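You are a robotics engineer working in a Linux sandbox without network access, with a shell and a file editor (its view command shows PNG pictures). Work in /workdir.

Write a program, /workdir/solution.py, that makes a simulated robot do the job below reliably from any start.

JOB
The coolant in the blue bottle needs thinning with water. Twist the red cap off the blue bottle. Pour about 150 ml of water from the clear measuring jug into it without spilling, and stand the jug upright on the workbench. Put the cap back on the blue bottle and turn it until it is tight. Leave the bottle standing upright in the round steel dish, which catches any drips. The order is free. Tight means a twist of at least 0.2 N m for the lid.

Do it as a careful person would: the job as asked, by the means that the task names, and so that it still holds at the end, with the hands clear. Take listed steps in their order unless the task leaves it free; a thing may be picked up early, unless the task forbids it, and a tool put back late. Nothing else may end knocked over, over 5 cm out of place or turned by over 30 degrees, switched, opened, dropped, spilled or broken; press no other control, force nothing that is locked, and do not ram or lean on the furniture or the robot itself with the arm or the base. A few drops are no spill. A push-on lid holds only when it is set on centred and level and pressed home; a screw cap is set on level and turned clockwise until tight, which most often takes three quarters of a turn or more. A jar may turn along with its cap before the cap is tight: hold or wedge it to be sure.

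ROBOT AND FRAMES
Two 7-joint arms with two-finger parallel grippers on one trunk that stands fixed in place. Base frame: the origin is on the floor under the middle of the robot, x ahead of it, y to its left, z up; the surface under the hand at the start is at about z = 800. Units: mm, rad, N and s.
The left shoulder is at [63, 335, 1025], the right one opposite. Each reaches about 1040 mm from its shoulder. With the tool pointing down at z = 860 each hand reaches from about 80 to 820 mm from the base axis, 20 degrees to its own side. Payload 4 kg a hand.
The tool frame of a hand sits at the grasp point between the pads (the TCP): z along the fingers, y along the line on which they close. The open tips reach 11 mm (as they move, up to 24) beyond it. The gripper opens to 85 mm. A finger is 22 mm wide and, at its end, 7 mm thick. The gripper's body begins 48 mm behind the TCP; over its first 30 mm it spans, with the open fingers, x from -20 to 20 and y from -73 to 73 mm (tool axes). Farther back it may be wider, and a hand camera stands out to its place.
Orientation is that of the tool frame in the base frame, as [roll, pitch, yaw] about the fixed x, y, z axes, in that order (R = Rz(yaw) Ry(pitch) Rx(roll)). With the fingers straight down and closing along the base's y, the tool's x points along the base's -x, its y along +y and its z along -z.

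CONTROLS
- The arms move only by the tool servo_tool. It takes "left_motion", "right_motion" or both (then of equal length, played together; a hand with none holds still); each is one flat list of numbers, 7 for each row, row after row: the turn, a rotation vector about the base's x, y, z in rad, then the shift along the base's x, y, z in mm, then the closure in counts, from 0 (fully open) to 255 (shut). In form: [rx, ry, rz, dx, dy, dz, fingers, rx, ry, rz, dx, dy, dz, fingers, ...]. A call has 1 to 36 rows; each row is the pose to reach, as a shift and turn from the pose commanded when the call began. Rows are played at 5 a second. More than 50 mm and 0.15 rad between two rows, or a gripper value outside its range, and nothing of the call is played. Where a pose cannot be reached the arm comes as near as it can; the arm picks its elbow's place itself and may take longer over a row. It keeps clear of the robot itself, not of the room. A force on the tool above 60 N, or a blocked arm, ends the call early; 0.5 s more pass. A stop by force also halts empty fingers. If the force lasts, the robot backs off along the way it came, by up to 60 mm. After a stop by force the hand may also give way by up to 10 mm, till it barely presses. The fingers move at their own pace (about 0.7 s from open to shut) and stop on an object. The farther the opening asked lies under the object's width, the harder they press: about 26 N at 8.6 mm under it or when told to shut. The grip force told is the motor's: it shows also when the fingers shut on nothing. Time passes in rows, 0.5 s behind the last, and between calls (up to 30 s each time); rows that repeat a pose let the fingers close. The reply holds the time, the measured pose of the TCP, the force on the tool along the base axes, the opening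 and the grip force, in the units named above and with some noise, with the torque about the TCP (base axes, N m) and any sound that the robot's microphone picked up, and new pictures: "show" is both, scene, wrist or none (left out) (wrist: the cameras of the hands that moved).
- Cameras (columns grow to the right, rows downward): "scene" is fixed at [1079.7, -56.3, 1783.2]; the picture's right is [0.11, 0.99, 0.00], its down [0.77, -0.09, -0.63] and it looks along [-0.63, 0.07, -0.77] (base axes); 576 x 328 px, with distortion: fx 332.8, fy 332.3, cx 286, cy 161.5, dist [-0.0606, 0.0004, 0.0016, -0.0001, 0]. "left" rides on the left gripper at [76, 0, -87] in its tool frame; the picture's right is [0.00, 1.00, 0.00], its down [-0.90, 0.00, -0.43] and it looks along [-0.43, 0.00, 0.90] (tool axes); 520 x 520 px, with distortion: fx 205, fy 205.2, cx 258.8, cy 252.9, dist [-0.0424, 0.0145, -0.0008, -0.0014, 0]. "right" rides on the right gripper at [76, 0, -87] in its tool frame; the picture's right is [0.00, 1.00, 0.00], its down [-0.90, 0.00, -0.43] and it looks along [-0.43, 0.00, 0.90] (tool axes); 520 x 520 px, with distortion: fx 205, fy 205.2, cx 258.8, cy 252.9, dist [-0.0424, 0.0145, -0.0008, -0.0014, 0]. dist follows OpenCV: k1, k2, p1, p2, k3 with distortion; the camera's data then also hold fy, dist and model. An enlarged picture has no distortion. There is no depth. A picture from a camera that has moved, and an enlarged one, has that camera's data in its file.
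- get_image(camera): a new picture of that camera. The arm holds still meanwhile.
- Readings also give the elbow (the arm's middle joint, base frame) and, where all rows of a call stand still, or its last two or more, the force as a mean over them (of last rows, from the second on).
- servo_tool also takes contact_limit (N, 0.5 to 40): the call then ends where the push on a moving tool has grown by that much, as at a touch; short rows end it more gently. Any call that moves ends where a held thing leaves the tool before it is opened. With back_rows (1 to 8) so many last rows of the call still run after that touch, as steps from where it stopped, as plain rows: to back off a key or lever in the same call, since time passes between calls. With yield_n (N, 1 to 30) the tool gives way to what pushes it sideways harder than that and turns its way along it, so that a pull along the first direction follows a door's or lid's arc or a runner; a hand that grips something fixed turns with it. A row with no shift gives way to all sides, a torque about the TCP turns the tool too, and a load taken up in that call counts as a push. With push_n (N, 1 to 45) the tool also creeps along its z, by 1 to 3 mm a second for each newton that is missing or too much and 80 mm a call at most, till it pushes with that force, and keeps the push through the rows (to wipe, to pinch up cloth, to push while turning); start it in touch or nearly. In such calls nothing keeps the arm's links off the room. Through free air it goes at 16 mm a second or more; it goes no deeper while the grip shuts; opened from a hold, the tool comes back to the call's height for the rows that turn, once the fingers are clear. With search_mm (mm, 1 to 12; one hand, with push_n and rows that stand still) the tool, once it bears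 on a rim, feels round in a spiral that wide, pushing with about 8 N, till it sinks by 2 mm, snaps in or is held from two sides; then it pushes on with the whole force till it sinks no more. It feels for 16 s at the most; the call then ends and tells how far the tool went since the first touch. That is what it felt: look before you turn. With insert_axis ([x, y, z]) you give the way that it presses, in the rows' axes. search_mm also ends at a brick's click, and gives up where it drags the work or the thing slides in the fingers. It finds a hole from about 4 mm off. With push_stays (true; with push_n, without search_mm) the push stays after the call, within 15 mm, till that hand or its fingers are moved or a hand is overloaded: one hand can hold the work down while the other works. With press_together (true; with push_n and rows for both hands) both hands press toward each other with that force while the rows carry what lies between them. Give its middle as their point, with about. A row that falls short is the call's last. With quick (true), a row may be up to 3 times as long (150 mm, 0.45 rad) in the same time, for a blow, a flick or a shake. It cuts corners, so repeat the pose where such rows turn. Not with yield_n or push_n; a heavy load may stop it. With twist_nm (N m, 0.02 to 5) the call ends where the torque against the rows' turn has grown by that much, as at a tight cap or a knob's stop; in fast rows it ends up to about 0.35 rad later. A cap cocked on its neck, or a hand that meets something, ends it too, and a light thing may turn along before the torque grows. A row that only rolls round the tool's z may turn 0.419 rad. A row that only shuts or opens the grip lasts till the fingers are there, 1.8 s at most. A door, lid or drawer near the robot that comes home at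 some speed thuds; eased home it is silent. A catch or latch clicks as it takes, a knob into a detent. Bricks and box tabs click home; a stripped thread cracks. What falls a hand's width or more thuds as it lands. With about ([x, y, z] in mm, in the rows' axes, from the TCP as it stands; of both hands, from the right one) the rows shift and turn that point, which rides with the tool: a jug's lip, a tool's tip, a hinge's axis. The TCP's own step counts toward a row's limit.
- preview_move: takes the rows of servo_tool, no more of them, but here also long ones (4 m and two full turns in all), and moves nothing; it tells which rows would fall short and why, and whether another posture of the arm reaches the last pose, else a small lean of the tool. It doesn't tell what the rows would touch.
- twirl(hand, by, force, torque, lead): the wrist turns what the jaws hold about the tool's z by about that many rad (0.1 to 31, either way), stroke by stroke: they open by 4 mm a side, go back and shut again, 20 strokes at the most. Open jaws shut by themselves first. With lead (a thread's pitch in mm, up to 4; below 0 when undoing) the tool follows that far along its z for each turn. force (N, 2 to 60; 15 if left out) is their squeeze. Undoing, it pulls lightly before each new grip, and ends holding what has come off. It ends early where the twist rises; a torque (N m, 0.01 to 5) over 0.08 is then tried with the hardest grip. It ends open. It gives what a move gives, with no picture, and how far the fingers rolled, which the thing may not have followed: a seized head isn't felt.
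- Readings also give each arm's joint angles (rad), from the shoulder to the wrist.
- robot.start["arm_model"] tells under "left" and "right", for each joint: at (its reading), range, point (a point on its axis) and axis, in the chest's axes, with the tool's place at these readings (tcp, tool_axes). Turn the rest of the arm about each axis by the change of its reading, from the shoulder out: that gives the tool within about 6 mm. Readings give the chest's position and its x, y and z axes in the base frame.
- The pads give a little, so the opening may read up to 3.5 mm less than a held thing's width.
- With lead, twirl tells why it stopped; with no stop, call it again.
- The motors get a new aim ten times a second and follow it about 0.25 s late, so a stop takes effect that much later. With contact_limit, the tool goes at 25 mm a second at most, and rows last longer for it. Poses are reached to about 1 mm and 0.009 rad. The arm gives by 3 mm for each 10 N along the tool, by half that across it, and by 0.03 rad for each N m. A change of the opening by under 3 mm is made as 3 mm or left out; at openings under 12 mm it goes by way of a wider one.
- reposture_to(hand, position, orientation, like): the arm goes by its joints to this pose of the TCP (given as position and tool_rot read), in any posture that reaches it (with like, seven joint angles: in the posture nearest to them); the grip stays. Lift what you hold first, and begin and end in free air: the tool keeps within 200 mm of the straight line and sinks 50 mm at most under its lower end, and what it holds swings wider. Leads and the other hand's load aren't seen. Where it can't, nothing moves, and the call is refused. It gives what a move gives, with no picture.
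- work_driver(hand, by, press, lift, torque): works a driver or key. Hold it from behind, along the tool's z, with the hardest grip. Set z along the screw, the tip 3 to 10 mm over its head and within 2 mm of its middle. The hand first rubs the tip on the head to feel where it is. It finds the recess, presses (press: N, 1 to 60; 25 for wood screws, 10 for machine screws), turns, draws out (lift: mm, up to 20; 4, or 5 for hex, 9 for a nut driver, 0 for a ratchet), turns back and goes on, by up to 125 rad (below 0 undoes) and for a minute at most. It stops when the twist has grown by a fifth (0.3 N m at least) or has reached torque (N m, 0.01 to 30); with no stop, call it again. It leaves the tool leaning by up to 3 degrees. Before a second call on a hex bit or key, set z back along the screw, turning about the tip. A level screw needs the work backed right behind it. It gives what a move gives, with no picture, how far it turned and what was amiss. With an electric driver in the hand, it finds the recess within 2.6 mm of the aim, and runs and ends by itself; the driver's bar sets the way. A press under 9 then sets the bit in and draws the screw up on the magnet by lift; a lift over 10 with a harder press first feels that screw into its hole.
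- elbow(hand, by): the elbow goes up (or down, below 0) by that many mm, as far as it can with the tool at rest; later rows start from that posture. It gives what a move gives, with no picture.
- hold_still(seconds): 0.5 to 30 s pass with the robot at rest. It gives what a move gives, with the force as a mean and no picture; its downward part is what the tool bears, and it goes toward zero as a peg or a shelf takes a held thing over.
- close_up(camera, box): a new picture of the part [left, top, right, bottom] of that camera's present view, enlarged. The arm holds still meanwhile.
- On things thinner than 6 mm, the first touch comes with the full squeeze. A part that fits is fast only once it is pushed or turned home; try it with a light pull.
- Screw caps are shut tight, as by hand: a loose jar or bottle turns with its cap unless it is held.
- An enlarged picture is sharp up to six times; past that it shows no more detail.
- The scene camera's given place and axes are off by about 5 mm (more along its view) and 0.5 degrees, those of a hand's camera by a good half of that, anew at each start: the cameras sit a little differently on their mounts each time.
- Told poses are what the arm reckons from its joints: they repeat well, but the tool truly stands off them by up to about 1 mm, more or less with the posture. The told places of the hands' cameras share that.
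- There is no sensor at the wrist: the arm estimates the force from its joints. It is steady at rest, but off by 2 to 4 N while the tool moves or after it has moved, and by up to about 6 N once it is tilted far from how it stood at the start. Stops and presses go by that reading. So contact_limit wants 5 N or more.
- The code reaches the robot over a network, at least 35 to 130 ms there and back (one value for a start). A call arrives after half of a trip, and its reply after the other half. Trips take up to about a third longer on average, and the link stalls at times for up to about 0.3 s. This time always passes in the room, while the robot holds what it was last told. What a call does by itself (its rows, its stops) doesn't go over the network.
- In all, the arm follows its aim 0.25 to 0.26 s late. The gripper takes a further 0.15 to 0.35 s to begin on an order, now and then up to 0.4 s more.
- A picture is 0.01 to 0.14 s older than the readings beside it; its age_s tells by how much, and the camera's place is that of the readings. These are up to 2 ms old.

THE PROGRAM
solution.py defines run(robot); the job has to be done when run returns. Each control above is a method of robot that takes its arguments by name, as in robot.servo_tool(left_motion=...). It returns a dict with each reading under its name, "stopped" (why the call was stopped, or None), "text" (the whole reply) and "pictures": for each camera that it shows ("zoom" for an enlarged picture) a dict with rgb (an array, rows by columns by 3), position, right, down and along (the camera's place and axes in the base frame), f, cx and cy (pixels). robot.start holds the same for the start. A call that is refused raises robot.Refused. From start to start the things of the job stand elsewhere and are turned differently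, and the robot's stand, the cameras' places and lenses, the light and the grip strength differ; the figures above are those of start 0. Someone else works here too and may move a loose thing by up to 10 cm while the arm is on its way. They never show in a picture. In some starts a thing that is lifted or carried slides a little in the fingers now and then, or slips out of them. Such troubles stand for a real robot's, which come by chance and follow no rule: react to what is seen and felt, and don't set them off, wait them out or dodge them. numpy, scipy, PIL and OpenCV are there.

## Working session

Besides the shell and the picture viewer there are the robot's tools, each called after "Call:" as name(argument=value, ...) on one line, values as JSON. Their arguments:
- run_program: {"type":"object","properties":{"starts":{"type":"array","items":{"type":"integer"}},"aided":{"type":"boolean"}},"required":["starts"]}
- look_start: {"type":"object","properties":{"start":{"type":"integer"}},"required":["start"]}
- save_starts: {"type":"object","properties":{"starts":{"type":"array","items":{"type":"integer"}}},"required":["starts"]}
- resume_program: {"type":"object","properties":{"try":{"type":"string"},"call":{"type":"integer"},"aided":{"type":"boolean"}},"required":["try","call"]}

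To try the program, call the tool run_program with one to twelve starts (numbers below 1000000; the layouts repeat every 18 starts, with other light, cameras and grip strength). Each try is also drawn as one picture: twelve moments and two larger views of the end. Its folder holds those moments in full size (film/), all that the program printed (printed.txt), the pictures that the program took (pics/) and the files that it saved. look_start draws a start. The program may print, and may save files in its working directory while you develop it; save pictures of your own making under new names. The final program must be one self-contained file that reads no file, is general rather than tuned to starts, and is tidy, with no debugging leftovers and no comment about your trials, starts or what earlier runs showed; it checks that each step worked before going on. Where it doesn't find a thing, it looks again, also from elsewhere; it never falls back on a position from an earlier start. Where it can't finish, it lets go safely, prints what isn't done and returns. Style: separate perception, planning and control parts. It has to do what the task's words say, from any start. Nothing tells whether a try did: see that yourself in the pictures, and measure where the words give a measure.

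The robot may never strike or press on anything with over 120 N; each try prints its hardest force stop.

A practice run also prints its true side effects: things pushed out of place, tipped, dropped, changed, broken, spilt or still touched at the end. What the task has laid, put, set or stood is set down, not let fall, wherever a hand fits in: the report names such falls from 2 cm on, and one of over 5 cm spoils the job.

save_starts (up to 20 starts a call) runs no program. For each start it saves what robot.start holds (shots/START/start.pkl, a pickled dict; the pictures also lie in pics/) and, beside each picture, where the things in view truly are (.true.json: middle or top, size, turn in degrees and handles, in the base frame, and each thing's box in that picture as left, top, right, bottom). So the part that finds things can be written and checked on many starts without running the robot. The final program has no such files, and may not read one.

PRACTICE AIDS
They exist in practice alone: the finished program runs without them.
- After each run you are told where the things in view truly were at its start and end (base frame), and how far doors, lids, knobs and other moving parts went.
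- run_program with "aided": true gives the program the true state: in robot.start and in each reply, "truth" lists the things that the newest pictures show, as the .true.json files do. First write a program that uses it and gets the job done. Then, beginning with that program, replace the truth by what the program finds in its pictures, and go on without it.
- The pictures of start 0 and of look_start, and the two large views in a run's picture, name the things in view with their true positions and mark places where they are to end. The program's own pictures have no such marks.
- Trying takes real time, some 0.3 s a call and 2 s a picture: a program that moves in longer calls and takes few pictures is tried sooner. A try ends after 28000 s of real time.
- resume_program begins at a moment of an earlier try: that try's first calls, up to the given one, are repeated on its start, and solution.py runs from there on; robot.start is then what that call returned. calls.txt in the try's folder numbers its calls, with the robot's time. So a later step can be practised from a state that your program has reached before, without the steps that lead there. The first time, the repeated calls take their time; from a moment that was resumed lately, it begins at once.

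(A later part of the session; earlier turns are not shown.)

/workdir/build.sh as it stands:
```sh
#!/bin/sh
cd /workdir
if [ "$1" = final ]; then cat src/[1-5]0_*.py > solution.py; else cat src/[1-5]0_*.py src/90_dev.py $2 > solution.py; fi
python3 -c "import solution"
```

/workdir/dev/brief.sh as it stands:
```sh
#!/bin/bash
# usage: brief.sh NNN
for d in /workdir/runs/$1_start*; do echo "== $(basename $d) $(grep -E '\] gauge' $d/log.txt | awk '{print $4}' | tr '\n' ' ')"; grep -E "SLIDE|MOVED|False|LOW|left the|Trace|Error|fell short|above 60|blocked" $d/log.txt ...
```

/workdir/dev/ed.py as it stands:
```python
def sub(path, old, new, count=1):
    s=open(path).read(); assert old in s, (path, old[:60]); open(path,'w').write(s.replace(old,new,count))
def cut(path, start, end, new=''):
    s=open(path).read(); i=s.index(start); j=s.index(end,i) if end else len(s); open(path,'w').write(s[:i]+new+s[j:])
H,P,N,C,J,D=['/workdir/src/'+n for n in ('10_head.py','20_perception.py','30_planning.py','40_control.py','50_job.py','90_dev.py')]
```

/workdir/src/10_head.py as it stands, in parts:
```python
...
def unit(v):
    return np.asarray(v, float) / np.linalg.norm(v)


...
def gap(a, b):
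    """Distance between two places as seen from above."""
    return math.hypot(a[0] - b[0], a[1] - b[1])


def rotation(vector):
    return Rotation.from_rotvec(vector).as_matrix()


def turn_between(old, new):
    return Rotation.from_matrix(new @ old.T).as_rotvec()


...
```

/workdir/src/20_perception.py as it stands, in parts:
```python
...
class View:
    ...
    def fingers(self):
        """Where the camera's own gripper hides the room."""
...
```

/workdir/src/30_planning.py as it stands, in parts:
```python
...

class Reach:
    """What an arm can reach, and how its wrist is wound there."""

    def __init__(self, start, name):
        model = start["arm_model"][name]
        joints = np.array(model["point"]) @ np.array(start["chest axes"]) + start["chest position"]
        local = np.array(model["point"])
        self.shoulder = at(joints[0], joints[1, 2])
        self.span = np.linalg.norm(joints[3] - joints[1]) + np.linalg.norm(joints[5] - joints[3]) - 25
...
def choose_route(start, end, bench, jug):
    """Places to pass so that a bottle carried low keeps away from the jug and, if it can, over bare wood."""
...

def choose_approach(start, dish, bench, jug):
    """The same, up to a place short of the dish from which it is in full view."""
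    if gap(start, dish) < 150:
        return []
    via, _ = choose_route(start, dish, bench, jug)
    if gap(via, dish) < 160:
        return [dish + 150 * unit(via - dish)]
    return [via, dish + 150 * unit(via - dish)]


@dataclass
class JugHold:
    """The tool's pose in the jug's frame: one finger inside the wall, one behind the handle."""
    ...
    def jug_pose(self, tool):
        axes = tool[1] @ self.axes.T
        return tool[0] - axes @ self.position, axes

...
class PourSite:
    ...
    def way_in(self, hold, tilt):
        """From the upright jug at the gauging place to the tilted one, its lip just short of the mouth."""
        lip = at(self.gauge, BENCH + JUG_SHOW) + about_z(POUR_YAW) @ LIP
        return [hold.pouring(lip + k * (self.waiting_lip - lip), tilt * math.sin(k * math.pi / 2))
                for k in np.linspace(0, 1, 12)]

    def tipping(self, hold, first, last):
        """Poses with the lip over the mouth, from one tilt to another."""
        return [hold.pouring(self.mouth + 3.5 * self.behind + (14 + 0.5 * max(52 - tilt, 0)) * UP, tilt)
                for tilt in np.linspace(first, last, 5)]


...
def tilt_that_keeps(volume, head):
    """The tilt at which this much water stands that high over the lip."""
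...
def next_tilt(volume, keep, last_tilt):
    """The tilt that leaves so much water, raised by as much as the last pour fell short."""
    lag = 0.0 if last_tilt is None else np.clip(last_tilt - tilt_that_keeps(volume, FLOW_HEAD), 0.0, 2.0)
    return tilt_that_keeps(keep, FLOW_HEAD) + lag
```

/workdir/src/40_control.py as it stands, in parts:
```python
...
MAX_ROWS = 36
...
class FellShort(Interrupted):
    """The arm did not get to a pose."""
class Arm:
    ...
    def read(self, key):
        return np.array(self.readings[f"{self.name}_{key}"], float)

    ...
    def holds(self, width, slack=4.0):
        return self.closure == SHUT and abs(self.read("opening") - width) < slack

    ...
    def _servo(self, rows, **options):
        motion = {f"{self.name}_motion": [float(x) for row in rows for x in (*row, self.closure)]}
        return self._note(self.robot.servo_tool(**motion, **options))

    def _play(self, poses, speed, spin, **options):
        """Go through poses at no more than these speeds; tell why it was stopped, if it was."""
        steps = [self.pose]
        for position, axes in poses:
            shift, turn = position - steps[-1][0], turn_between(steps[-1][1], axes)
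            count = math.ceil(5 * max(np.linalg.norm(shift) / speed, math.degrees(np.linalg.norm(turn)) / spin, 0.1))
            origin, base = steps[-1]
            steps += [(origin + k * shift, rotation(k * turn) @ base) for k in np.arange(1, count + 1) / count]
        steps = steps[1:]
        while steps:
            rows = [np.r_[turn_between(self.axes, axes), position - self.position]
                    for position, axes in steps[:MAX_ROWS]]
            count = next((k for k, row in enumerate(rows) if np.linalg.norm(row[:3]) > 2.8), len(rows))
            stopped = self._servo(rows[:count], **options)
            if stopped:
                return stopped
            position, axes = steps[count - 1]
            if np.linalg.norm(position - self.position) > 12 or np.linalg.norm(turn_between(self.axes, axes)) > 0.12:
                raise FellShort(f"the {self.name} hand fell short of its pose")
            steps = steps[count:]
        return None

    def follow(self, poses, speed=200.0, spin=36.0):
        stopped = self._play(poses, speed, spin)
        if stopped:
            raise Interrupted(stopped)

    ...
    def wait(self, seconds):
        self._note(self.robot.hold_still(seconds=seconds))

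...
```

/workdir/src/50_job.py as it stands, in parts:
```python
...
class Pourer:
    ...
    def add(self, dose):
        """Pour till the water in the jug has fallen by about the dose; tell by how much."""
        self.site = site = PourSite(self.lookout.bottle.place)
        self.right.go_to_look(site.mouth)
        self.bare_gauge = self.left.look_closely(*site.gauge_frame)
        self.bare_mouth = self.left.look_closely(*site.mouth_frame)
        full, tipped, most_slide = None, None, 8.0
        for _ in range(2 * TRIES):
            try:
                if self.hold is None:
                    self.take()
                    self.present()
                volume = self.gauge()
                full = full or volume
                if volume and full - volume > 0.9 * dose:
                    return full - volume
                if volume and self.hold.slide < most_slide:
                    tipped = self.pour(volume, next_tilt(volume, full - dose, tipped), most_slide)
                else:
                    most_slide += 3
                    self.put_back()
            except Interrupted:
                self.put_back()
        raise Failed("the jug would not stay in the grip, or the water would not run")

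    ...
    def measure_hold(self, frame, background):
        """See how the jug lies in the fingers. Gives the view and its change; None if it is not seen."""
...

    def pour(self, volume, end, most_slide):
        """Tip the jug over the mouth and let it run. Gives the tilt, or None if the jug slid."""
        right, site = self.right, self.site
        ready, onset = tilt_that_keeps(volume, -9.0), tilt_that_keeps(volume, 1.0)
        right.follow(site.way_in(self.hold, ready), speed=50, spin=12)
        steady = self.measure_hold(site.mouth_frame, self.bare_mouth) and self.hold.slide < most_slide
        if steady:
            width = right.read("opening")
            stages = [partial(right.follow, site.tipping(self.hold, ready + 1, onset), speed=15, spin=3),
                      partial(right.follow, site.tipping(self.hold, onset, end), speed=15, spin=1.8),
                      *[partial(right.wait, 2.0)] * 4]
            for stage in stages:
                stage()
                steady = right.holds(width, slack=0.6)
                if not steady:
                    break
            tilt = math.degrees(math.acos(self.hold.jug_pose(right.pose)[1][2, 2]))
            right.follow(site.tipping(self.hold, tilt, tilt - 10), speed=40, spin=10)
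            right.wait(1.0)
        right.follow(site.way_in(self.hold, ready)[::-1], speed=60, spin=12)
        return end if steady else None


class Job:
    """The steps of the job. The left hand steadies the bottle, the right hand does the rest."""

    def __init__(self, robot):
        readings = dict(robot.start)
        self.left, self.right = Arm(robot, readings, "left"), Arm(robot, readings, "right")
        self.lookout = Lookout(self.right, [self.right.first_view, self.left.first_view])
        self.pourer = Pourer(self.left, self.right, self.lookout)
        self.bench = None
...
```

```bash
cd /workdir && dev/brief.sh 029; grep -h "at its end" runs/029*/log.txt | cut -c1-200; sed -n '/locate_dish/,$p' runs/029_start135/log.txt | cut -c1-200
```

```text
== 029_start122 324.9 196.4 176.2 
[16 t27] take_bottle False err [-43.5  50.3] 0.0 ([488.0, -78.0, 911.0], 155.0, 0)
[48 t80] grasp_side False err [ 0.2 -0.2] -0.5 ([480.0, 22.0, 911.0], 86.0, 0) 85.1 Lmount [0. 0. 0.]
[108 t215] confirm_jug False 
[269 t635] in_dish False ([478.0, 22.0, 1015.0], -11.0, 0) ([478.0, 22.0, 911.0], 84.0, 0)
[297 t679] in_dish False ([478.0, 21.0, 1015.0], -11.0, 0) ([478.0, 21.0, 911.0], 84.0, 0)
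== 029_start123 289.0 171.1 133.9 
[17 t31] take_bottle False err [-47.   51.3] 1.0 ([449.0, -168.0, 911.0], -38.0, 0)
[49 t82] grasp_side False err [-1.   0.6] 0.5 ([482.0, 19.0, 911.0], -95.0, 0) 85.1 Lmount [0. 0. 0.]
  SLIDE [94 t182] lid [-1.3 -0.6 -3.5] 1 38.9 sweep<travel<park_cap
[109 t215] confirm_jug False 
  SLIDE [134 t266] measuring jug [0.7 0.4 4.7] 1 49.2 move<carry<present
  SLIDE [163 t347] measuring jug [-0.6 -0.5  4.3] 70 48.8 pour<_d<<lambda>
  SLIDE [177 t380] measuring jug [-0.4  1.7  5.6] 1 48.5 move<carry<put_back
[282 t645] in_dish False ([484.0, 19.0, 1015.0], 7.0, 0) ([484.0, 19.0, 911.0], -94.0, 0)
  [295 t660] servo_tool move<carry_bottle<carry_to_dish | stopped in row 5 (right hand): the held thing left the tool; the commanded pose is now the measured one  R [507.
[300 t666] in_dish False ([493.0, 6.0, 1015.0], 16.0, 0) ([493.0, 6.0, 911.0], -85.0, 0)
[328 t704] in_dish False ([493.0, 5.0, 1015.0], 16.0, 0) ([493.0, 5.0, 911.0], -85.0, 0)
== 029_start125 382.3 255.8 212.6 
[17 t34] take_bottle False err [-44.2  54.9] -0.5 ([546.0, -150.0, 911.0], 138.0, 0)
[49 t86] grasp_side False err [ 0.1 -1.1] -1.0 ([475.0, 21.0, 911.0], 87.0, 0) 85.1 Lmount [0. 0. 0.]
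  SLIDE [92 t178] lid [-0.4  4.  -0.1] 0 38.9 feel<uncap
[109 t219] confirm_jug False 
  SLIDE [213 t493] lid [-0.1  3.5  1.5] 0 39.1 feel<uncap<recap
  SLIDE [215 t502] lid [ 1.5 -3.2 -0.4] 0 39.1 sweep<travel<park_cap
[275 t633] in_dish False ([475.0, 22.0, 1015.0], 83.0, 0) ([475.0, 22.0, 911.0], 85.0, 0)
[304 t676] in_dish False ([477.0, 21.0, 1015.0], 84.0, 0) ([477.0, 21.0, 911.0], 85.0, 0)
== 029_start128 373.5 245.5 217.2 
[16 t26] take_bottle False err [-42.9  55.8] -1.0 ([417.0, -64.0, 911.0], -115.0, 0)
[48 t75] grasp_side False err [-0.2 -1.3] 0.0 ([475.0, 18.0, 911.0], -96.0, 0) 85.3 Lmount [0. 0. 0.]
[107 t203] confirm_jug False 
  SLIDE [144 t292] measuring jug [2.4 0.6 4.2] 2 48.9 pour<_d<<lambda>
  SLIDE [192 t393] lid [-1.1  0.2 -8.5] 0 38.7 sweep<travel<seat_cap
  SLIDE [193 t394] lid [ 0.7 -0.3 -4.9] 0 38.7 move<seat_cap<recap
  SLIDE [196 t399] coolant bottle [  0.5   0.5 -18. ] 0 38.7 feel<seat_cap<recap
  SLIDE [212 t482] lid [-2.6  0.8  2.3] 0 39.3 feel<uncap<recap
[274 t617] in_dish False ([472.0, 18.0, 1015.0], -96.0, 0) ([472.0, 18.0, 911.0], -98.0, 0)
[302 t656] in_dish False ([474.0, 18.0, 1015.0], -95.0, 0) ([474.0, 18.0, 911.0], -98.0, 0)
== 029_start131 318.5 198.9 164.0 
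[17 t33] take_bottle False err [-47.7  58.7] 0.5 ([495.0, -260.0, 911.0], -25.0, 0)
[49 t87] grasp_side False err [-1.  -0.3] -0.5 ([479.0, 18.0, 911.0], -94.0, 0) 85.2 Lmount [0. 0. 0.]
[110 t223] confirm_jug False 
[275 t620] in_dish False ([477.0, 18.0, 1015.0], -99.0, 0) ([477.0, 18.0, 911.0], -97.0, 0)
[304 t662] in_dish False ([475.0, 20.0, 1015.0], -99.0, 0) ([475.0, 20.0, 911.0], -96.0, 0)
== 029_start135 323.5 209.8 173.1 
[19 t39] take_bottle False err [-46.   56.2] -0.5 ([429.0, -159.0, 911.0], -118.0, 0)
[51 t86] grasp_side False err [0.2 0.9] 0.0 ([481.0, 20.0, 911.0], -96.0, 0) 85.1 Lmount [0. 0. 0.]
[111 t216] confirm_jug False 
  MOVED [257 t604] steel parts dish [ 675. -220.  821.] [ 705. -244.  821.] 0 hand [ 631.8 -149.2 1045.6] move<carry_bottle<carry_to_dish
[270 t625] in_dish False ([482.0, 21.0, 1016.0], 7.0, 0) ([482.0, 21.0, 911.0], -97.0, 0)
[298 t667] in_dish False ([483.0, 22.0, 1016.0], 7.0, 0) ([483.0, 22.0, 911.0], -96.0, 0)
[245 t587] locate_dish  err [ 0.9 -0.2]
[249 t591] locate_bottle  err [0.3 0.1] 0.0 ([482.0, 21.0, 911.0], -97.0, 0)
[255 t599] take_bottle True err [0.3 0.1] 0.0 ([482.0, 21.0, 912.0], -97.0, 0)
  INJECT H
  MOVED [257 t604] steel parts dish [ 675. -220.  821.] [ 705. -244.  821.] 0 hand [ 631.8 -149.2 1045.6] move<carry_bottle<carry_to_dish
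  [262 t616] servo_tool feel<lower<set_down | touch  R [481.5, 20.9, 1029.2] 39.2
[269 t625] locate_dish  err [0.5 0.3]
[270 t625] in_dish False ([482.0, 21.0, 1016.0], 7.0, 0) ([482.0, 21.0, 911.0], -97.0, 0)
[272 t626] locate_dish  err [0.6 0.3]
[275 t630] locate_bottle  err [0.6 1.2] 0.5 ([482.0, 21.0, 911.0], -97.0, 0)
[281 t638] take_bottle True err [0.5 0. ] -0.5 ([482.0, 22.0, 912.0], -96.0, 0)
[288 t648] confirm_dish True 
  INJECT I
  [293 t660] servo_tool feel<lower<set_down | touch  R [480.9, 21.9, 1029.1] 39.2
[297 t667] locate_dish  err [ 0.9 -0.1]
[298 t667] in_dish False ([483.0, 22.0, 1016.0], 7.0, 0) ([483.0, 22.0, 911.0], -96.0, 0)
[300 t668] locate_dish  err [0.6 0.1]
[303 t672] locate_bottle  err [0.8 0.6] -0.5 ([483.0, 22.0, 911.0], -96.0, 0)
[309 t680] take_bottle True err [0.8 0.4] 0.5 ([483.0, 22.0, 911.0], -97.0, 0)
[316 t690] confirm_dish True 
  [317 t694] servo_tool feel<lower<set_down | touch  R [704.3, -244.7, 1043.5] 39.2
[321 t698] locate_dish  err [0.8 0.1]
[322 t698] in_dish True ([706.0, -245.0, 1029.0], 7.0, 0) ([706.0, -245.0, 925.0], -97.0, 0)
  INJECT J
[324 t699] locate_dish  err [0.8 0.3]
[327 t700] locate_bottle  err [0.8 0.8] 0.0 ([706.0, -245.0, 925.0], -97.0, 0)
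[333 t708] take_bottle True err [0.7 0.1] 0.0 ([706.0, -244.0, 926.0], -97.0, 0)
  [337 t716] servo_tool feel<lower<set_down | touch  R [704.2, -244.8, 1041.8] 39.2
[341 t720] locate_dish  err [0.8 0.2]
[342 t720] in_dish True ([705.0, -247.0, 1029.0], 6.0, 0) ([705.0, -247.0, 925.0], -97.0, 0)
cpu 24.5
```

```bash
cd /workdir/dev && python3 - <<'E'
from ed import *
cut(N, 'def choose_approach(', '@dataclass\nclass JugHold', '''def choose_approach(start, dish, bench, jug, short=190):
    """The same, up to a place short of the dish from which it is in full view."""
    if gap(start, dish) < short:
        return []
    via, _ = choose_route(start, dish, bench, jug)
    stop = dish + short * unit(via - dish)
    return [via, stop] if gap(via, dish) > short + 10 else [stop]


''')
sub(N, '''class Reach:''', '''def subdivide(start, poses, speed, spin):
    """Poses a fifth of a second apart that lead from a start through the given ones."""
    steps = [start]
    for position, axes in poses:
        origin, base = steps[-1]
        shift, turn = position - origin, turn_between(base, axes)
        seconds = max(np.linalg.norm(shift) / speed, math.degrees(np.linalg.norm(turn)) / spin, 0.1)
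        count = math.ceil(5 * seconds - 1e-6)
        steps += [(origin + k * shift, rotation(k * turn) @ base) for k in np.arange(1, count + 1) / count]
    return steps[1:]


class Reach:''')
cut(C, '        steps = [self.pose]\n', '    def follow(self', '''        while poses:
            poses = subdivide(self.pose, poses, speed, spin)
            rows = [np.r_[turn_between(self.axes, axes), position - self.position]
                    for position, axes in poses[:MAX_ROWS]]
            count = next((k for k, row in enumerate(rows) if np.linalg.norm(row[:3]) > 2.8), len(rows))
            stopped = self._servo(rows[:count], **options)
            if stopped:
                return stopped
            position, axes = poses[count - 1]
            if np.linalg.norm(position - self.position) > 12 or np.linalg.norm(turn_between(self.axes, axes)) > 0.12:
                raise FellShort(f"the {self.name} hand fell short of its pose")
            poses = poses[count:]
        return None

''')
cut(J, '    def pour(self, volume, end, most_slide):', 'class Job:', '''    def pour(self, volume, end, most_slide):
        """Bring the jug to the mouth, tip it to a tilt and take it back; tell whether it stayed steady."""
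        right, site = self.right, self.site
        ready, onset = tilt_that_keeps(volume, -9.0), tilt_that_keeps(volume, 1.0)
        right.follow(site.way_in(self.hold, ready), speed=50, spin=12)
        steady = False
        if self.measure_hold(site.mouth_frame, self.bare_mouth) and self.hold.slide < most_slide:
            with suppress(Interrupted):
                steady = self.let_run(ready, onset, end)
            tilt = math.degrees(math.acos(self.hold.jug_pose(right.pose)[1][2, 2]))
            right.follow(site.tipping(self.hold, tilt, tilt - 10), speed=40, spin=10)
            right.wait(1.0)
        right.follow(site.way_in(self.hold, ready)[::-1], speed=60, spin=12)
        return steady

    def let_run(self, ready, onset, end):
        """Tip slowly and wait for the water, as long as the jug does not slide in the fingers."""
        right, width = self.right, self.right.read("opening")
        stages = [partial(right.follow, self.site.tipping(self.hold, ready + 1, onset), speed=15, spin=3),
                  partial(right.follow, self.site.tipping(self.hold, onset, end), speed=15, spin=1.8),
                  *[partial(right.wait, 2.0)] * 4]
        for stage in stages:
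            stage()
            if not right.holds(width, slack=0.6):
                return False
        return True


''')
sub(J, '''                    tipped = self.pour(volume, next_tilt(volume, full - dose, tipped), most_slide)
''', '''                    tilt = next_tilt(volume, full - dose, tipped)
                    tipped = tilt if self.pour(volume, tilt, most_slide) else None
''')
E
cd .. && ./build.sh dev
```

```text
(no output)
```

Call:
run_program(starts=[126,127,129,130,132,133,134,136,137,138,139,140], aided=true)

```text
start 126: the program ran to its end; ended at 375 s after 163 calls; force stops 0; side effects: none; picture: runs/030_start126/film.png
truly, at the start (base frame, mm): coolant bottle middle [523.0, -48.0, 911.0], turned -20.0 degrees; measuring jug middle [412.0, -254.0, 872.0], turned -142.0 degrees; workbench top [733.0, 326.0, 800.0], turned -90.0 degrees; steel parts dish middle [675.0, -120.0, 821.0], turned -90.0 degrees; lid middle [523.0, -48.0, 1015.0], turned -20.0 degrees
truly, at the end (base frame, mm): coolant bottle middle [674.0, -119.0, 925.0], turned -96.0 degrees; measuring jug middle [413.0, -257.0, 872.0], turned -136.0 degrees; workbench top [733.0, 326.0, 800.0], turned -90.0 degrees; steel parts dish middle [675.0, -120.0, 821.0], turned -90.0 degrees; lid middle [674.0, -119.0, 1029.0], turned 155.0 degrees; new pump inlet nut middle [711.0, 93.0, 937.0], turned to -0.0 degrees (shut 0.0, open 360.0); extension bar middle [602.0, 100.0, 807.0], turned 2.0 degrees; new pump soap barb middle [803.0, 15.0, 880.0], slid to 0.0 (shut 0.0, open 0.0); spanner middle [625.0, 330.0, 804.0], turned -86.0 degrees; socket middle [719.0, 222.0, 813.0], turned -55.0 degrees; pliers middle [623.0, -312.0, 808.0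], turned -82.0 degrees; socket middle [715.0, 258.0, 813.0], turned -75.0 degrees; new pump middle [800.0, 100.0, 876.0], turned 110.0 degrees; socket middle [719.0, 294.0, 813.0], turned -95.0 degrees; socket middle [715.0, 330.0, 813.0], turned -115.0 degrees; funnel middle [920.0, -130.0, 862.0], turned -60.0 degrees
truly, parts that move: new pump inlet nut turns from 0 (shut) to 360 (open) degrees: -0 at the start, -0 to -0 on the way, -0 at the end; new pump soap barb slides from 0 (shut) to 0 (open) mm: 0 at the start, 0 to 0 on the way, 0 at the end
Poured about 139 ml.
The job is done.

start 127: the program ran to its end; ended at 392 s after 177 calls; force stops 0; side effects: none; picture: runs/030_start127/film.png
truly, at the start (base frame, mm): coolant bottle middle [576.0, 27.0, 911.0], turned 130.0 degrees; measuring jug middle [542.0, -211.0, 872.0], turned 159.0 degrees; workbench top [833.0, 226.0, 800.0], turned -90.0 degrees; steel parts dish middle [775.0, -220.0, 821.0], turned -90.0 degrees; lid middle [576.0, 27.0, 1015.0], turned 130.0 degrees
truly, at the end (base frame, mm): coolant bottle middle [773.0, -221.0, 925.0], turned 85.0 degrees; measuring jug middle [541.0, -212.0, 872.0], turned 159.0 degrees; workbench top [833.0, 226.0, 800.0], turned -90.0 degrees; steel parts dish middle [775.0, -220.0, 821.0], turned -90.0 degrees; lid middle [774.0, -221.0, 1029.0], turned -51.0 degrees; new pump inlet nut middle [811.0, -7.0, 937.0], turned to -0.0 degrees (shut 0.0, open 360.0); new pump soap barb middle [903.0, -85.0, 880.0], slid to 0.0 (shut 0.0, open 0.0); pliers middle [722.0, -412.0, 808.0], turned -82.0 degrees; new pump middle [900.0, 0.0, 876.0], turned 110.0 degrees; spanner middle [725.0, 230.0, 804.0], turned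 -86.0 degrees; extension bar middle [702.0, 0.0, 807.0], turned 2.0 degrees; funnel middle [1020.0, -230.0, 862.0], turned -60.0 degrees; socket middle [815.0, 230.0, 813.0], turned -115.0 degrees; socket middle [815.0, 158.0, 813.0], turned -75.0 degrees; socket middle [819.0, 194.0, 813.0], turned -95.0 degrees; socket middle [819.0, 122.0, 813.0], turned -55.0 degrees
truly, parts that move: new pump inlet nut turns from 0 (shut) to 360 (open) degrees: -0 at the start, -0 to -0 on the way, -0 at the end; new pump soap barb slides from 0 (shut) to 0 (open) mm: 0 at the start, 0 to 0 on the way, 0 at the end
Poured about 142 ml.
The job is done.

start 129: the program ran to its end; ended at 425 s after 179 calls; force stops 0; side effects: none; picture: runs/030_start129/film.png
truly, at the start (base frame, mm): coolant bottle middle [547.0, 105.0, 911.0], turned -59.0 degrees; measuring jug middle [575.0, -285.0, 872.0], turned 124.0 degrees; workbench top [833.0, 326.0, 800.0], turned -90.0 degrees; steel parts dish middle [775.0, -120.0, 821.0], turned -90.0 degrees; lid middle [547.0, 105.0, 1015.0], turned -59.0 degrees
truly, at the end (base frame, mm): coolant bottle middle [774.0, -119.0, 925.0], turned -93.0 degrees; measuring jug middle [575.0, -285.0, 872.0], turned 128.0 degrees; workbench top [833.0, 326.0, 800.0], turned -90.0 degrees; steel parts dish middle [775.0, -120.0, 821.0], turned -90.0 degrees; lid middle [774.0, -119.0, 1029.0], turned 88.0 degrees; new pump inlet nut middle [811.0, 93.0, 937.0], turned to -0.0 degrees (shut 0.0, open 360.0); new pump soap barb middle [903.0, 15.0, 880.0], slid to 0.0 (shut 0.0, open 0.0); extension bar middle [702.0, 100.0, 807.0], turned 2.0 degrees; pliers middle [723.0, -312.0, 808.0], turned -82.0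 degrees; new pump middle [900.0, 100.0, 876.0], turned 110.0 degrees; funnel middle [1020.0, -130.0, 862.0], turned -60.0 degrees; spanner middle [725.0, 330.0, 804.0], turned -86.0 degrees; socket middle [819.0, 222.0, 813.0], turned -55.0 degrees; socket middle [815.0, 258.0, 813.0], turned -75.0 degrees
truly, parts that move: new pump inlet nut turns from 0 (shut) to 360 (open) degrees: -0 at the start, -0 to -0 on the way, -0 at the end; new pump soap barb slides from 0 (shut) to 0 (open) mm: 0 at the start, 0 to 0 on the way, 0 at the end
Poured about 143 ml.
The job is done.

start 130: the program ran to its end; ended at 452 s after 191 calls; force stops 0; side effects: none; picture: runs/030_start130/film.png
truly, at the start (base frame, mm): coolant bottle middle [543.0, -156.0, 911.0], turned 24.0 degrees; measuring jug middle [567.0, -311.0, 872.0], turned -180.0 degrees; workbench top [833.0, 276.0, 800.0], turned -90.0 degrees; steel parts dish middle [807.0, -175.0, 821.0], turned -170.0 degrees; lid middle [543.0, -156.0, 1015.0], turned 24.0 degrees
truly, at the end (base frame, mm): coolant bottle middle [807.0, -175.0, 925.0], turned 84.0 degrees; measuring jug middle [569.0, -312.0, 872.0], turned -175.0 degrees; workbench top [833.0, 276.0, 800.0], turned -90.0 degrees; steel parts dish middle [807.0, -175.0, 821.0], turned -170.0 degrees; lid middle [807.0, -175.0, 1029.0], turned -97.0 degrees; new pump inlet nut middle [811.0, 43.0, 937.0], turned to -0.0 degrees (shut 0.0, open 360.0); new pump soap barb middle [903.0, -35.0, 880.0], slid to 0.0 (shut 0.0, open 0.0); new pump middle [900.0, 50.0, 876.0], turned 110.0 degrees; pliers middle [722.0, -362.0, 808.0], turned -82.0 degrees; extension bar middle [702.0, 50.0, 807.0], turned 2.0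 degrees; funnel middle [1020.0, -180.0, 862.0], turned -60.0 degrees; spanner middle [725.0, 280.0, 804.0], turned -86.0 degrees; lid middle [1185.0, -205.0, 1015.0], turned -80.0 degrees; socket middle [815.0, 208.0, 813.0], turned -75.0 degrees; socket middle [819.0, 172.0, 813.0], turned -55.0 degrees; socket middle [819.0, 244.0, 813.0], turned -95.0 degrees
truly, parts that move: new pump inlet nut turns from 0 (shut) to 360 (open) degrees: -0 at the start, -0 to -0 on the way, -0 at the end; new pump soap barb slides from 0 (shut) to 0 (open) mm: 0 at the start, 0 to 0 on the way, 0 at the end
Poured about 162 ml.
The job is done.

start 132: the program ran to its end; ended at 513 s after 223 calls; force stops 0; side effects: none; picture: runs/030_start132/film.png
truly, at the start (base frame, mm): coolant bottle middle [494.0, -90.0, 911.0], turned 3.0 degrees; measuring jug middle [482.0, -302.0, 872.0], turned 60.0 degrees; workbench top [833.0, 326.0, 800.0], turned -90.0 degrees; steel parts dish middle [775.0, -120.0, 821.0], turned -90.0 degrees; lid middle [494.0, -90.0, 1015.0], turned 3.0 degrees
truly, at the end (base frame, mm): coolant bottle middle [775.0, -119.0, 925.0], turned 83.0 degrees; measuring jug middle [486.0, -301.0, 872.0], turned 55.0 degrees; workbench top [833.0, 326.0, 800.0], turned -90.0 degrees; steel parts dish middle [775.0, -120.0, 821.0], turned -90.0 degrees; lid middle [775.0, -119.0, 1029.0], turned -95.0 degrees; new pump inlet nut middle [811.0, 93.0, 937.0], turned to -0.0 degrees (shut 0.0, open 360.0); new pump soap barb middle [903.0, 15.0, 880.0], slid to 0.0 (shut 0.0, open 0.0); extension bar middle [702.0, 100.0, 807.0], turned 2.0 degrees; pliers middle [723.0, -312.0, 808.0], turned -82.0 degrees; new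 pump middle [900.0, 100.0, 876.0], turned 110.0 degrees; spanner middle [725.0, 330.0, 804.0], turned -86.0 degrees; funnel middle [1020.0, -130.0, 862.0], turned -60.0 degrees; socket middle [819.0, 222.0, 813.0], turned -55.0 degrees; socket middle [815.0, 258.0, 813.0], turned -75.0 degrees; socket middle [819.0, 294.0, 813.0], turned -95.0 degrees; socket middle [815.0, 330.0, 813.0], turned -115.0 degrees
truly, parts that move: new pump inlet nut turns from 0 (shut) to 360 (open) degrees: -0 at the start, -0 to -0 on the way, -0 at the end; new pump soap barb slides from 0 (shut) to 0 (open) mm: 0 at the start, 0 to 0 on the way, 0 at the end
Poured about 146 ml.
The job is done.

start 133: the program ran to its end; ended at 406 s after 182 calls; force stops 0; side effects: none; picture: runs/030_start133/film.png
truly, at the start (base frame, mm): coolant bottle middle [387.0, -112.0, 911.0], turned -40.0 degrees; measuring jug middle [416.0, -331.0, 872.0], turned -173.0 degrees; workbench top [733.0, 326.0, 800.0], turned -90.0 degrees; steel parts dish middle [675.0, -120.0, 821.0], turned -90.0 degrees; lid middle [387.0, -112.0, 1015.0], turned -40.0 degrees
truly, at the end (base frame, mm): coolant bottle middle [675.0, -119.0, 925.0], turned -86.0 degrees; measuring jug middle [416.0, -331.0, 872.0], turned -173.0 degrees; workbench top [733.0, 326.0, 800.0], turned -90.0 degrees; steel parts dish middle [675.0, -120.0, 821.0], turned -90.0 degrees; lid middle [675.0, -119.0, 1029.0], turned 123.0 degrees; new pump inlet nut middle [711.0, 93.0, 937.0], turned to -0.0 degrees (shut 0.0, open 360.0); extension bar middle [602.0, 100.0, 807.0], turned 2.0 degrees; new pump soap barb middle [803.0, 15.0, 880.0], slid to 0.0 (shut 0.0, open 0.0); spanner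 middle [625.0, 330.0, 804.0], turned -86.0 degrees; pliers middle [623.0, -312.0, 808.0], turned -82.0 degrees; socket middle [719.0, 222.0, 813.0], turned -55.0 degrees; socket middle [715.0, 258.0, 813.0], turned -75.0 degrees; new pump middle [800.0, 100.0, 876.0], turned 110.0 degrees; socket middle [719.0, 294.0, 813.0], turned -95.0 degrees; socket middle [715.0, 330.0, 813.0], turned -115.0 degrees; funnel middle [920.0, -130.0, 862.0], turned -60.0 degrees
truly, parts that move: new pump inlet nut turns from 0 (shut) to 360 (open) degrees: -0 at the start, -0 to -0 on the way, -0 at the end; new pump soap barb slides from 0 (shut) to 0 (open) mm: 0 at the start, 0 to 0 on the way, 0 at the end
Poured about 152 ml.
The job is done.

start 134: the program ran to its end; ended at 355 s after 159 calls; force stops 0; side effects: none; picture: runs/030_start134/film.png
truly, at the start (base frame, mm): coolant bottle middle [480.0, -99.0, 911.0], turned -137.0 degrees; measuring jug middle [503.0, -381.0, 872.0], turned 2.0 degrees; workbench top [833.0, 276.0, 800.0], turned -90.0 degrees; steel parts dish middle [709.0, -171.0, 821.0], turned 0.0 degrees; lid middle [480.0, -99.0, 1015.0], turned -137.0 degrees
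truly, at the end (base frame, mm): coolant bottle middle [707.0, -171.0, 925.0], turned -95.0 degrees; measuring jug middle [503.0, -380.0, 872.0], turned 1.0 degrees; workbench top [833.0, 276.0, 800.0], turned -90.0 degrees; steel parts dish middle [709.0, -171.0, 821.0], turned 0.0 degrees; lid middle [707.0, -171.0, 1029.0], turned 132.0 degrees; new pump inlet nut middle [811.0, 43.0, 937.0], turned to -0.0 degrees (shut 0.0, open 360.0); extension bar middle [702.0, 50.0, 807.0], turned 2.0 degrees; new pump soap barb middle [903.0, -35.0, 880.0], slid to 0.0 (shut 0.0, open 0.0); pliers middle [722.0, -362.0, 808.0], turned -82.0 degrees; spanner middle [725.0, 280.0, 804.0], turned -86.0 degrees; new pump middle [900.0, 50.0, 876.0], turned 110.0 degrees; socket middle [819.0, 172.0, 813.0], turned -55.0 degrees; socket middle [815.0, 208.0, 813.0], turned -75.0 degrees; socket middle [819.0, 244.0, 813.0], turned -95.0 degrees; socket middle [815.0, 280.0, 813.0], turned -115.0 degrees; funnel middle [1020.0, -180.0, 862.0], turned -60.0 degrees
truly, parts that move: new pump inlet nut turns from 0 (shut) to 360 (open) degrees: -0 at the start, -0 to -0 on the way, -0 at the end; new pump soap barb slides from 0 (shut) to 0 (open) mm: 0 at the start, 0 to 0 on the way, 0 at the end
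Poured about 154 ml.
The job is done.

start 136: the program ran to its end; ended at 405 s after 188 calls; force stops 0; side effects: none; picture: runs/030_start136/film.png
truly, at the start (base frame, mm): coolant bottle middle [383.0, -97.0, 911.0], turned -73.0 degrees; measuring jug middle [447.0, -437.0, 872.0], turned -16.0 degrees; workbench top [733.0, 226.0, 800.0], turned -90.0 degrees; steel parts dish middle [675.0, -220.0, 821.0], turned -90.0 degrees; lid middle [383.0, -97.0, 1015.0], turned -73.0 degrees
truly, at the end (base frame, mm): coolant bottle middle [675.0, -222.0, 925.0], turned -105.0 degrees; measuring jug middle [449.0, -436.0, 872.0], turned -14.0 degrees; workbench top [733.0, 226.0, 800.0], turned -90.0 degrees; steel parts dish middle [675.0, -220.0, 821.0], turned -90.0 degrees; lid middle [675.0, -222.0, 1029.0], turned 126.0 degrees; new pump inlet nut middle [711.0, -7.0, 937.0], turned to -0.0 degrees (shut 0.0, open 360.0); spanner middle [625.0, 230.0, 804.0], turned -86.0 degrees; new pump soap barb middle [803.0, -85.0, 880.0], slid to 0.0 (shut 0.0, open 0.0); extension bar middle [602.0, 0.0, 807.0], turned 2.0 degrees; socket middle [715.0, 158.0, 813.0], turned -75.0 degrees; pliers middle [622.0, -412.0, 808.0], turned -82.0 degrees; socket middle [719.0, 194.0, 813.0], turned -95.0 degrees; socket middle [715.0, 230.0, 813.0], turned -115.0 degrees; new pump middle [800.0, 0.0, 876.0], turned 110.0 degrees; socket middle [719.0, 122.0, 813.0], turned -55.0 degrees; funnel middle [920.0, -230.0, 862.0], turned -60.0 degrees
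truly, parts that move: new pump inlet nut turns from 0 (shut) to 360 (open) degrees: -0 at the start, -0 to -0 on the way, -0 at the end; right washer wheel turns from 0 (shut) to 360 (open) degrees: 0 at the start, 0 to 0 on the way, 0 at the end; new pump soap barb slides from 0 (shut) to 0 (open) mm: 0 at the start, 0 to 0 on the way, 0 at the end
Poured about 147 ml.
The job is done.

start 137: the program ran to its end; ended at 363 s after 161 calls; force stops 0; side effects: none; picture: runs/030_start137/film.png
truly, at the start (base frame, mm): coolant bottle middle [412.0, 47.0, 911.0], turned 35.0 degrees; measuring jug middle [440.0, -214.0, 872.0], turned -84.0 degrees; workbench top [733.0, 226.0, 800.0], turned -90.0 degrees; steel parts dish middle [675.0, -220.0, 821.0], turned -90.0 degrees; lid middle [412.0, 47.0, 1015.0], turned 35.0 degrees
truly, at the end (base frame, mm): coolant bottle middle [674.0, -220.0, 925.0], turned 83.0 degrees; measuring jug middle [441.0, -213.0, 872.0], turned -85.0 degrees; workbench top [733.0, 226.0, 800.0], turned -90.0 degrees; steel parts dish middle [675.0, -220.0, 821.0], turned -90.0 degrees; lid middle [674.0, -220.0, 1029.0], turned -59.0 degrees; new pump inlet nut middle [711.0, -7.0, 937.0], turned to -0.0 degrees (shut 0.0, open 360.0); spanner middle [625.0, 230.0, 804.0], turned -86.0 degrees; new pump soap barb middle [803.0, -85.0, 880.0], slid to 0.0 (shut 0.0, open 0.0); pliers middle [622.0, -412.0, 808.0], turned -82.0 degrees; socket middle [715.0, 230.0, 813.0], turned -115.0 degrees; new pump middle [800.0, 0.0, 876.0], turned 110.0 degrees; socket middle [719.0, 194.0, 813.0], turned -95.0 degrees; socket middle [715.0, 158.0, 813.0], turned -75.0 degrees; socket middle [719.0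, 122.0, 813.0], turned -55.0 degrees; extension bar middle [602.0, 0.0, 807.0], turned 2.0 degrees; funnel middle [920.0, -230.0, 862.0], turned -60.0 degrees
truly, parts that move: new pump inlet nut turns from 0 (shut) to 360 (open) degrees: -0 at the start, -0 to -0 on the way, -0 at the end; right washer wheel turns from 0 (shut) to 360 (open) degrees: 0 at the start, 0 to 0 on the way, 0 at the end; new pump soap barb slides from 0 (shut) to 0 (open) mm: 0 at the start, 0 to 0 on the way, 0 at the end
Poured about 149 ml.
The job is done.

start 138: the program ran to its end; ended at 369 s after 162 calls; force stops 0; side effects: none; picture: runs/030_start138/film.png
truly, at the start (base frame, mm): coolant bottle middle [433.0, -13.0, 911.0], turned 70.0 degrees; measuring jug middle [479.0, -304.0, 872.0], turned -119.0 degrees; workbench top [783.0, 276.0, 800.0], turned -90.0 degrees; steel parts dish middle [725.0, -170.0, 821.0], turned -90.0 degrees; lid middle [433.0, -13.0, 1015.0], turned 70.0 degrees
truly, at the end (base frame, mm): coolant bottle middle [722.0, -173.0, 925.0], turned 84.0 degrees; measuring jug middle [479.0, -306.0, 872.0], turned -119.0 degrees; workbench top [783.0, 276.0, 800.0], turned -90.0 degrees; steel parts dish middle [725.0, -170.0, 821.0], turned -90.0 degrees; lid middle [722.0, -173.0, 1029.0], turned -46.0 degrees; new pump inlet nut middle [761.0, 43.0, 937.0], turned to -0.0 degrees (shut 0.0, open 360.0); new pump soap barb middle [853.0, -35.0, 880.0], slid to 0.0 (shut 0.0, open 0.0); extension bar middle [652.0, 50.0, 807.0], turned 2.0 degrees; spanner middle [675.0, 280.0, 804.0], turned -86.0 degrees; pliers middle [672.0, -362.0, 808.0], turned -82.0 degrees; new pump middle [850.0, 50.0, 876.0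], turned 110.0 degrees; socket middle [765.0, 208.0, 813.0], turned -75.0 degrees; socket middle [769.0, 172.0, 813.0], turned -55.0 degrees; funnel middle [970.0, -180.0, 862.0], turned -60.0 degrees; socket middle [769.0, 244.0, 813.0], turned -95.0 degrees; socket middle [765.0, 280.0, 813.0], turned -115.0 degrees
truly, parts that move: new pump inlet nut turns from 0 (shut) to 360 (open) degrees: -0 at the start, -0 to -0 on the way, -0 at the end; new pump soap barb slides from 0 (shut) to 0 (open) mm: 0 at the start, 0 to 0 on the way, 0 at the end
Poured about 156 ml.
The job is done.

start 139: the program ran to its end; ended at 373 s after 161 calls; force stops 0; side effects: none; picture: runs/030_start139/film.png
truly, at the start (base frame, mm): coolant bottle middle [579.0, 118.0, 911.0], turned 176.0 degrees; measuring jug middle [522.0, -243.0, 872.0], turned 27.0 degrees; workbench top [833.0, 276.0, 800.0], turned -90.0 degrees; steel parts dish middle [803.0, -174.0, 821.0], turned -172.0 degrees; lid middle [579.0, 118.0, 1015.0], turned 176.0 degrees
truly, at the end (base frame, mm): coolant bottle middle [802.0, -175.0, 925.0], turned -95.0 degrees; measuring jug middle [523.0, -243.0, 872.0], turned 27.0 degrees; workbench top [833.0, 276.0, 800.0], turned -90.0 degrees; steel parts dish middle [803.0, -174.0, 821.0], turned -172.0 degrees; lid middle [802.0, -175.0, 1029.0], turned 85.0 degrees; new pump inlet nut middle [811.0, 43.0, 937.0], turned to -0.0 degrees (shut 0.0, open 360.0); new pump soap barb middle [903.0, -35.0, 880.0], slid to 0.0 (shut 0.0, open 0.0); new pump middle [900.0, 50.0, 876.0], turned 110.0 degrees; pliers middle [722.0, -362.0, 808.0], turned -82.0 degrees; spanner middle [725.0, 280.0, 804.0], turned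 -86.0 degrees; funnel middle [1020.0, -180.0, 862.0], turned -60.0 degrees; extension bar middle [702.0, 50.0, 807.0], turned 2.0 degrees; socket middle [815.0, 208.0, 813.0], turned -75.0 degrees; socket middle [819.0, 172.0, 813.0], turned -55.0 degrees; socket middle [819.0, 244.0, 813.0], turned -95.0 degrees; lid middle [1185.0, -205.0, 1015.0], turned -80.0 degrees
truly, parts that move: new pump inlet nut turns from 0 (shut) to 360 (open) degrees: -0 at the start, -0 to -0 on the way, -0 at the end; new pump soap barb slides from 0 (shut) to 0 (open) mm: 0 at the start, 0 to 0 on the way, 0 at the end
Poured about 159 ml.
The job is done.

start 140: the program ran to its end; ended at 394 s after 167 calls; force stops 0; side effects: none; picture: runs/030_start140/film.png
truly, at the start (base frame, mm): coolant bottle middle [488.0, -78.0, 911.0], turned 155.0 degrees; measuring jug middle [485.0, -255.0, 872.0], turned 94.0 degrees; workbench top [733.0, 226.0, 800.0], turned -90.0 degrees; steel parts dish middle [728.0, -230.0, 821.0], turned -5.0 degrees; lid middle [488.0, -78.0, 1015.0], turned 155.0 degrees
truly, at the end (base frame, mm): coolant bottle middle [728.0, -231.0, 925.0], turned 84.0 degrees; measuring jug middle [484.0, -254.0, 872.0], turned 95.0 degrees; workbench top [733.0, 226.0, 800.0], turned -90.0 degrees; steel parts dish middle [728.0, -230.0, 821.0], turned -5.0 degrees; lid middle [728.0, -231.0, 1029.0], turned -148.0 degrees; new pump inlet nut middle [711.0, -7.0, 937.0], turned to -0.0 degrees (shut 0.0, open 360.0); new pump soap barb middle [803.0, -85.0, 880.0], slid to 0.0 (shut 0.0, open 0.0); spanner middle [625.0, 230.0, 804.0], turned -86.0 degrees; new pump middle [800.0, 0.0, 876.0], turned 110.0 degrees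; extension bar middle [602.0, 0.0, 807.0], turned 2.0 degrees; socket middle [715.0, 158.0, 813.0], turned -75.0 degrees; socket middle [719.0, 194.0, 813.0], turned -95.0 degrees; socket middle [715.0, 230.0, 813.0], turned -115.0 degrees; funnel middle [920.0, -230.0, 862.0], turned -60.0 degrees; pliers middle [622.0, -412.0, 808.0], turned -82.0 degrees; socket middle [719.0, 122.0, 813.0], turned -55.0 degrees
truly, parts that move: new pump inlet nut turns from 0 (shut) to 360 (open) degrees: -0 at the start, -0 to -0 on the way, -0 at the end; new pump soap barb slides from 0 (shut) to 0 (open) mm: 0 at the start, 0 to 0 on the way, 0 at the end; right washer wheel turns from 0 (shut) to 360 (open) degrees: 0 at the start, 0 to 0 on the way, 0 at the end
Poured about 142 ml.
The job is done.
```

```bash
cd /workdir; dev/brief.sh 030
```

```text
== 030_start126 295.6 157.0 
  SLIDE [79 t180] measuring jug [ 2.9 -0.1  6.1] 2 48.5 turn<present<add
  SLIDE [108 t261] measuring jug [0.8 0.4 3.9] 1 47.7 move<carry<put_back
== 030_start127 308.2 166.4 
  [21 t34] servo_tool move<carry_bottle<bring_bottle | stopped in row 1 (right hand): the held thing left the tool; the commanded pose is now the measured one  R [524.4, 
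  SLIDE [32 t48] coolant bottle [-2.  -0.7 15.6] 0 39.0 move<carry_bottle<bring_bottle
  SLIDE [32 t48] lid [-0.6 -0.5 15.6] 0 39.0 move<carry_bottle<bring_bottle
  SLIDE [94 t199] measuring jug [0.3 0.2 7. ] 2 48.6 turn<present<add
== 030_start129 355.2 212.3 
  [23 t50] servo_tool move<carry_bottle<bring_bottle | stopped in row 5 (right hand): the held thing left the tool; the commanded pose is now the measured one  R [524.1, 
  SLIDE [94 t214] measuring jug [1.4 0.  7.4] 2 48.4 turn<present<add
  SLIDE [123 t304] measuring jug [0.5 1.3 3.6] 1 48.4 move<lower<put_back
  SLIDE [146 t350] coolant bottle [ -0.   -1.9 -15.6] 0 39.4 feel_round<seat_cap<recap
== 030_start130 386.5 381.3 224.2 
  SLIDE [78 t177] measuring jug [-0.2  2.1 25.5] 3 48.4 move<carry<present
  SLIDE [125 t312] measuring jug [ 0.9  0.5 13. ] 4 48.4 pour<add<pour_water
  SLIDE [152 t366] lid [-0.5 -0.5 -3.8] 0 39.2 move<travel<seat_cap
  SLIDE [158 t378] coolant bottle [  0.2  -1.  -15.6] 0 39.2 feel_round<seat_cap<recap
== 030_start132 295.8 295.5  149.5 
  SLIDE [81 t189] measuring jug [0.6 0.9 8.4] 2 49.0 move<carry<present
  SLIDE [106 t249] measuring jug [ 1.3  1.  10.3] 2 49.0 move<carry<present
  SLIDE [129 t312] measuring jug [-1.1  1.7  5. ] 2 48.2 move<carry<gauge
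  SLIDE [158 t374] measuring jug [-0.   0.8  6.3] 1 49.0 move<carry<present
  SLIDE [186 t432] lid [-0.1 -0.4 -3.6] 0 39.2 sweep<travel<seat_cap
  SLIDE [190 t437] coolant bottle [  1.3   0.5 -18.7] 0 39.2 feel<seat_cap<recap
== 030_start133 306.0 153.9 
  SLIDE [90 t225] measuring jug [-0.8 -0.3  3.6] 68 49.2 let_run<pour<add
  SLIDE [104 t258] measuring jug [ 1.8 -0.1  5.4] 1 48.7 move<carry<put_back
  [154 t372] servo_tool move<carry_bottle<carry_to_dish | stopped in row 5 (right hand): the held thing left the tool; the commanded pose is now the measured one  R [519.
[159 t377] in_dish False ([518.0, -1.0, 1015.0], 123.0, 0) ([518.0, -1.0, 911.0], -86.0, 0)
== 030_start134 347.9 194.0 
== 030_start136 292.0 145.2 
  SLIDE [106 t255] measuring jug [0.9 0.5 5.8] 1 48.8 move<carry<put_back
  SLIDE [130 t302] lid [ 1.   1.5 -3.7] 0 38.8 feel<seat_cap<recap
  MOVED [154 t366] coolant bottle [495.   4. 912.] [528. -45. 920.] 29 hand [ 558.8  -73.1 1054.3] move<carry_bottle<carry_to_dish
  MOVED [154 t366] lid [ 495.    4. 1016.] [ 557.  -86. 1011.] 29 hand [ 558.8  -73.1 1054.3] move<carry_bottle<carry_to_dish
  [156 t367] servo_tool move<carry_bottle<carry_to_dish | stopped in row 5 (right hand): the held thing left the tool; the commanded pose is now the measured one  R [556.
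  MOVED [156 t367] coolant bottle [528. -45. 920.] [502.  -6. 911.] 0 hand [ 556.8  -71.2 1066.5] move<carry_bottle<carry_to_dish
  MOVED [156 t367] lid [ 557.  -86. 1011.] [ 502.   -6. 1016.] 0 hand [ 556.8  -71.2 1066.5] move<carry_bottle<carry_to_dish
[161 t372] in_dish False ([502.0, -6.0, 1016.0], 125.0, 0) ([502.0, -6.0, 911.0], -105.0, 0)
== 030_start137 302.3 153.5 
== 030_start138 371.3 215.7 
== 030_start139 338.1 179.0 
[97 t239] measure_hold False hold [0.9 0.  2.6] pitch 0.0 w49.7 tilt 0.2 z 155 err [ 0.5 -0.  -1.6] T0
== 030_start140 285.3 143.0 
  SLIDE [85 t203] measuring jug [0.3 0.5 5.3] 1 49.3 move<carry<gauge
  SLIDE [131 t312] lid [-0.5 -0.1 -5.6] 0 38.7 move<seat_cap<recap
  SLIDE [134 t318] coolant bottle [  0.2  -0.2 -18.2] 0 38.7 feel<seat_cap<recap
```

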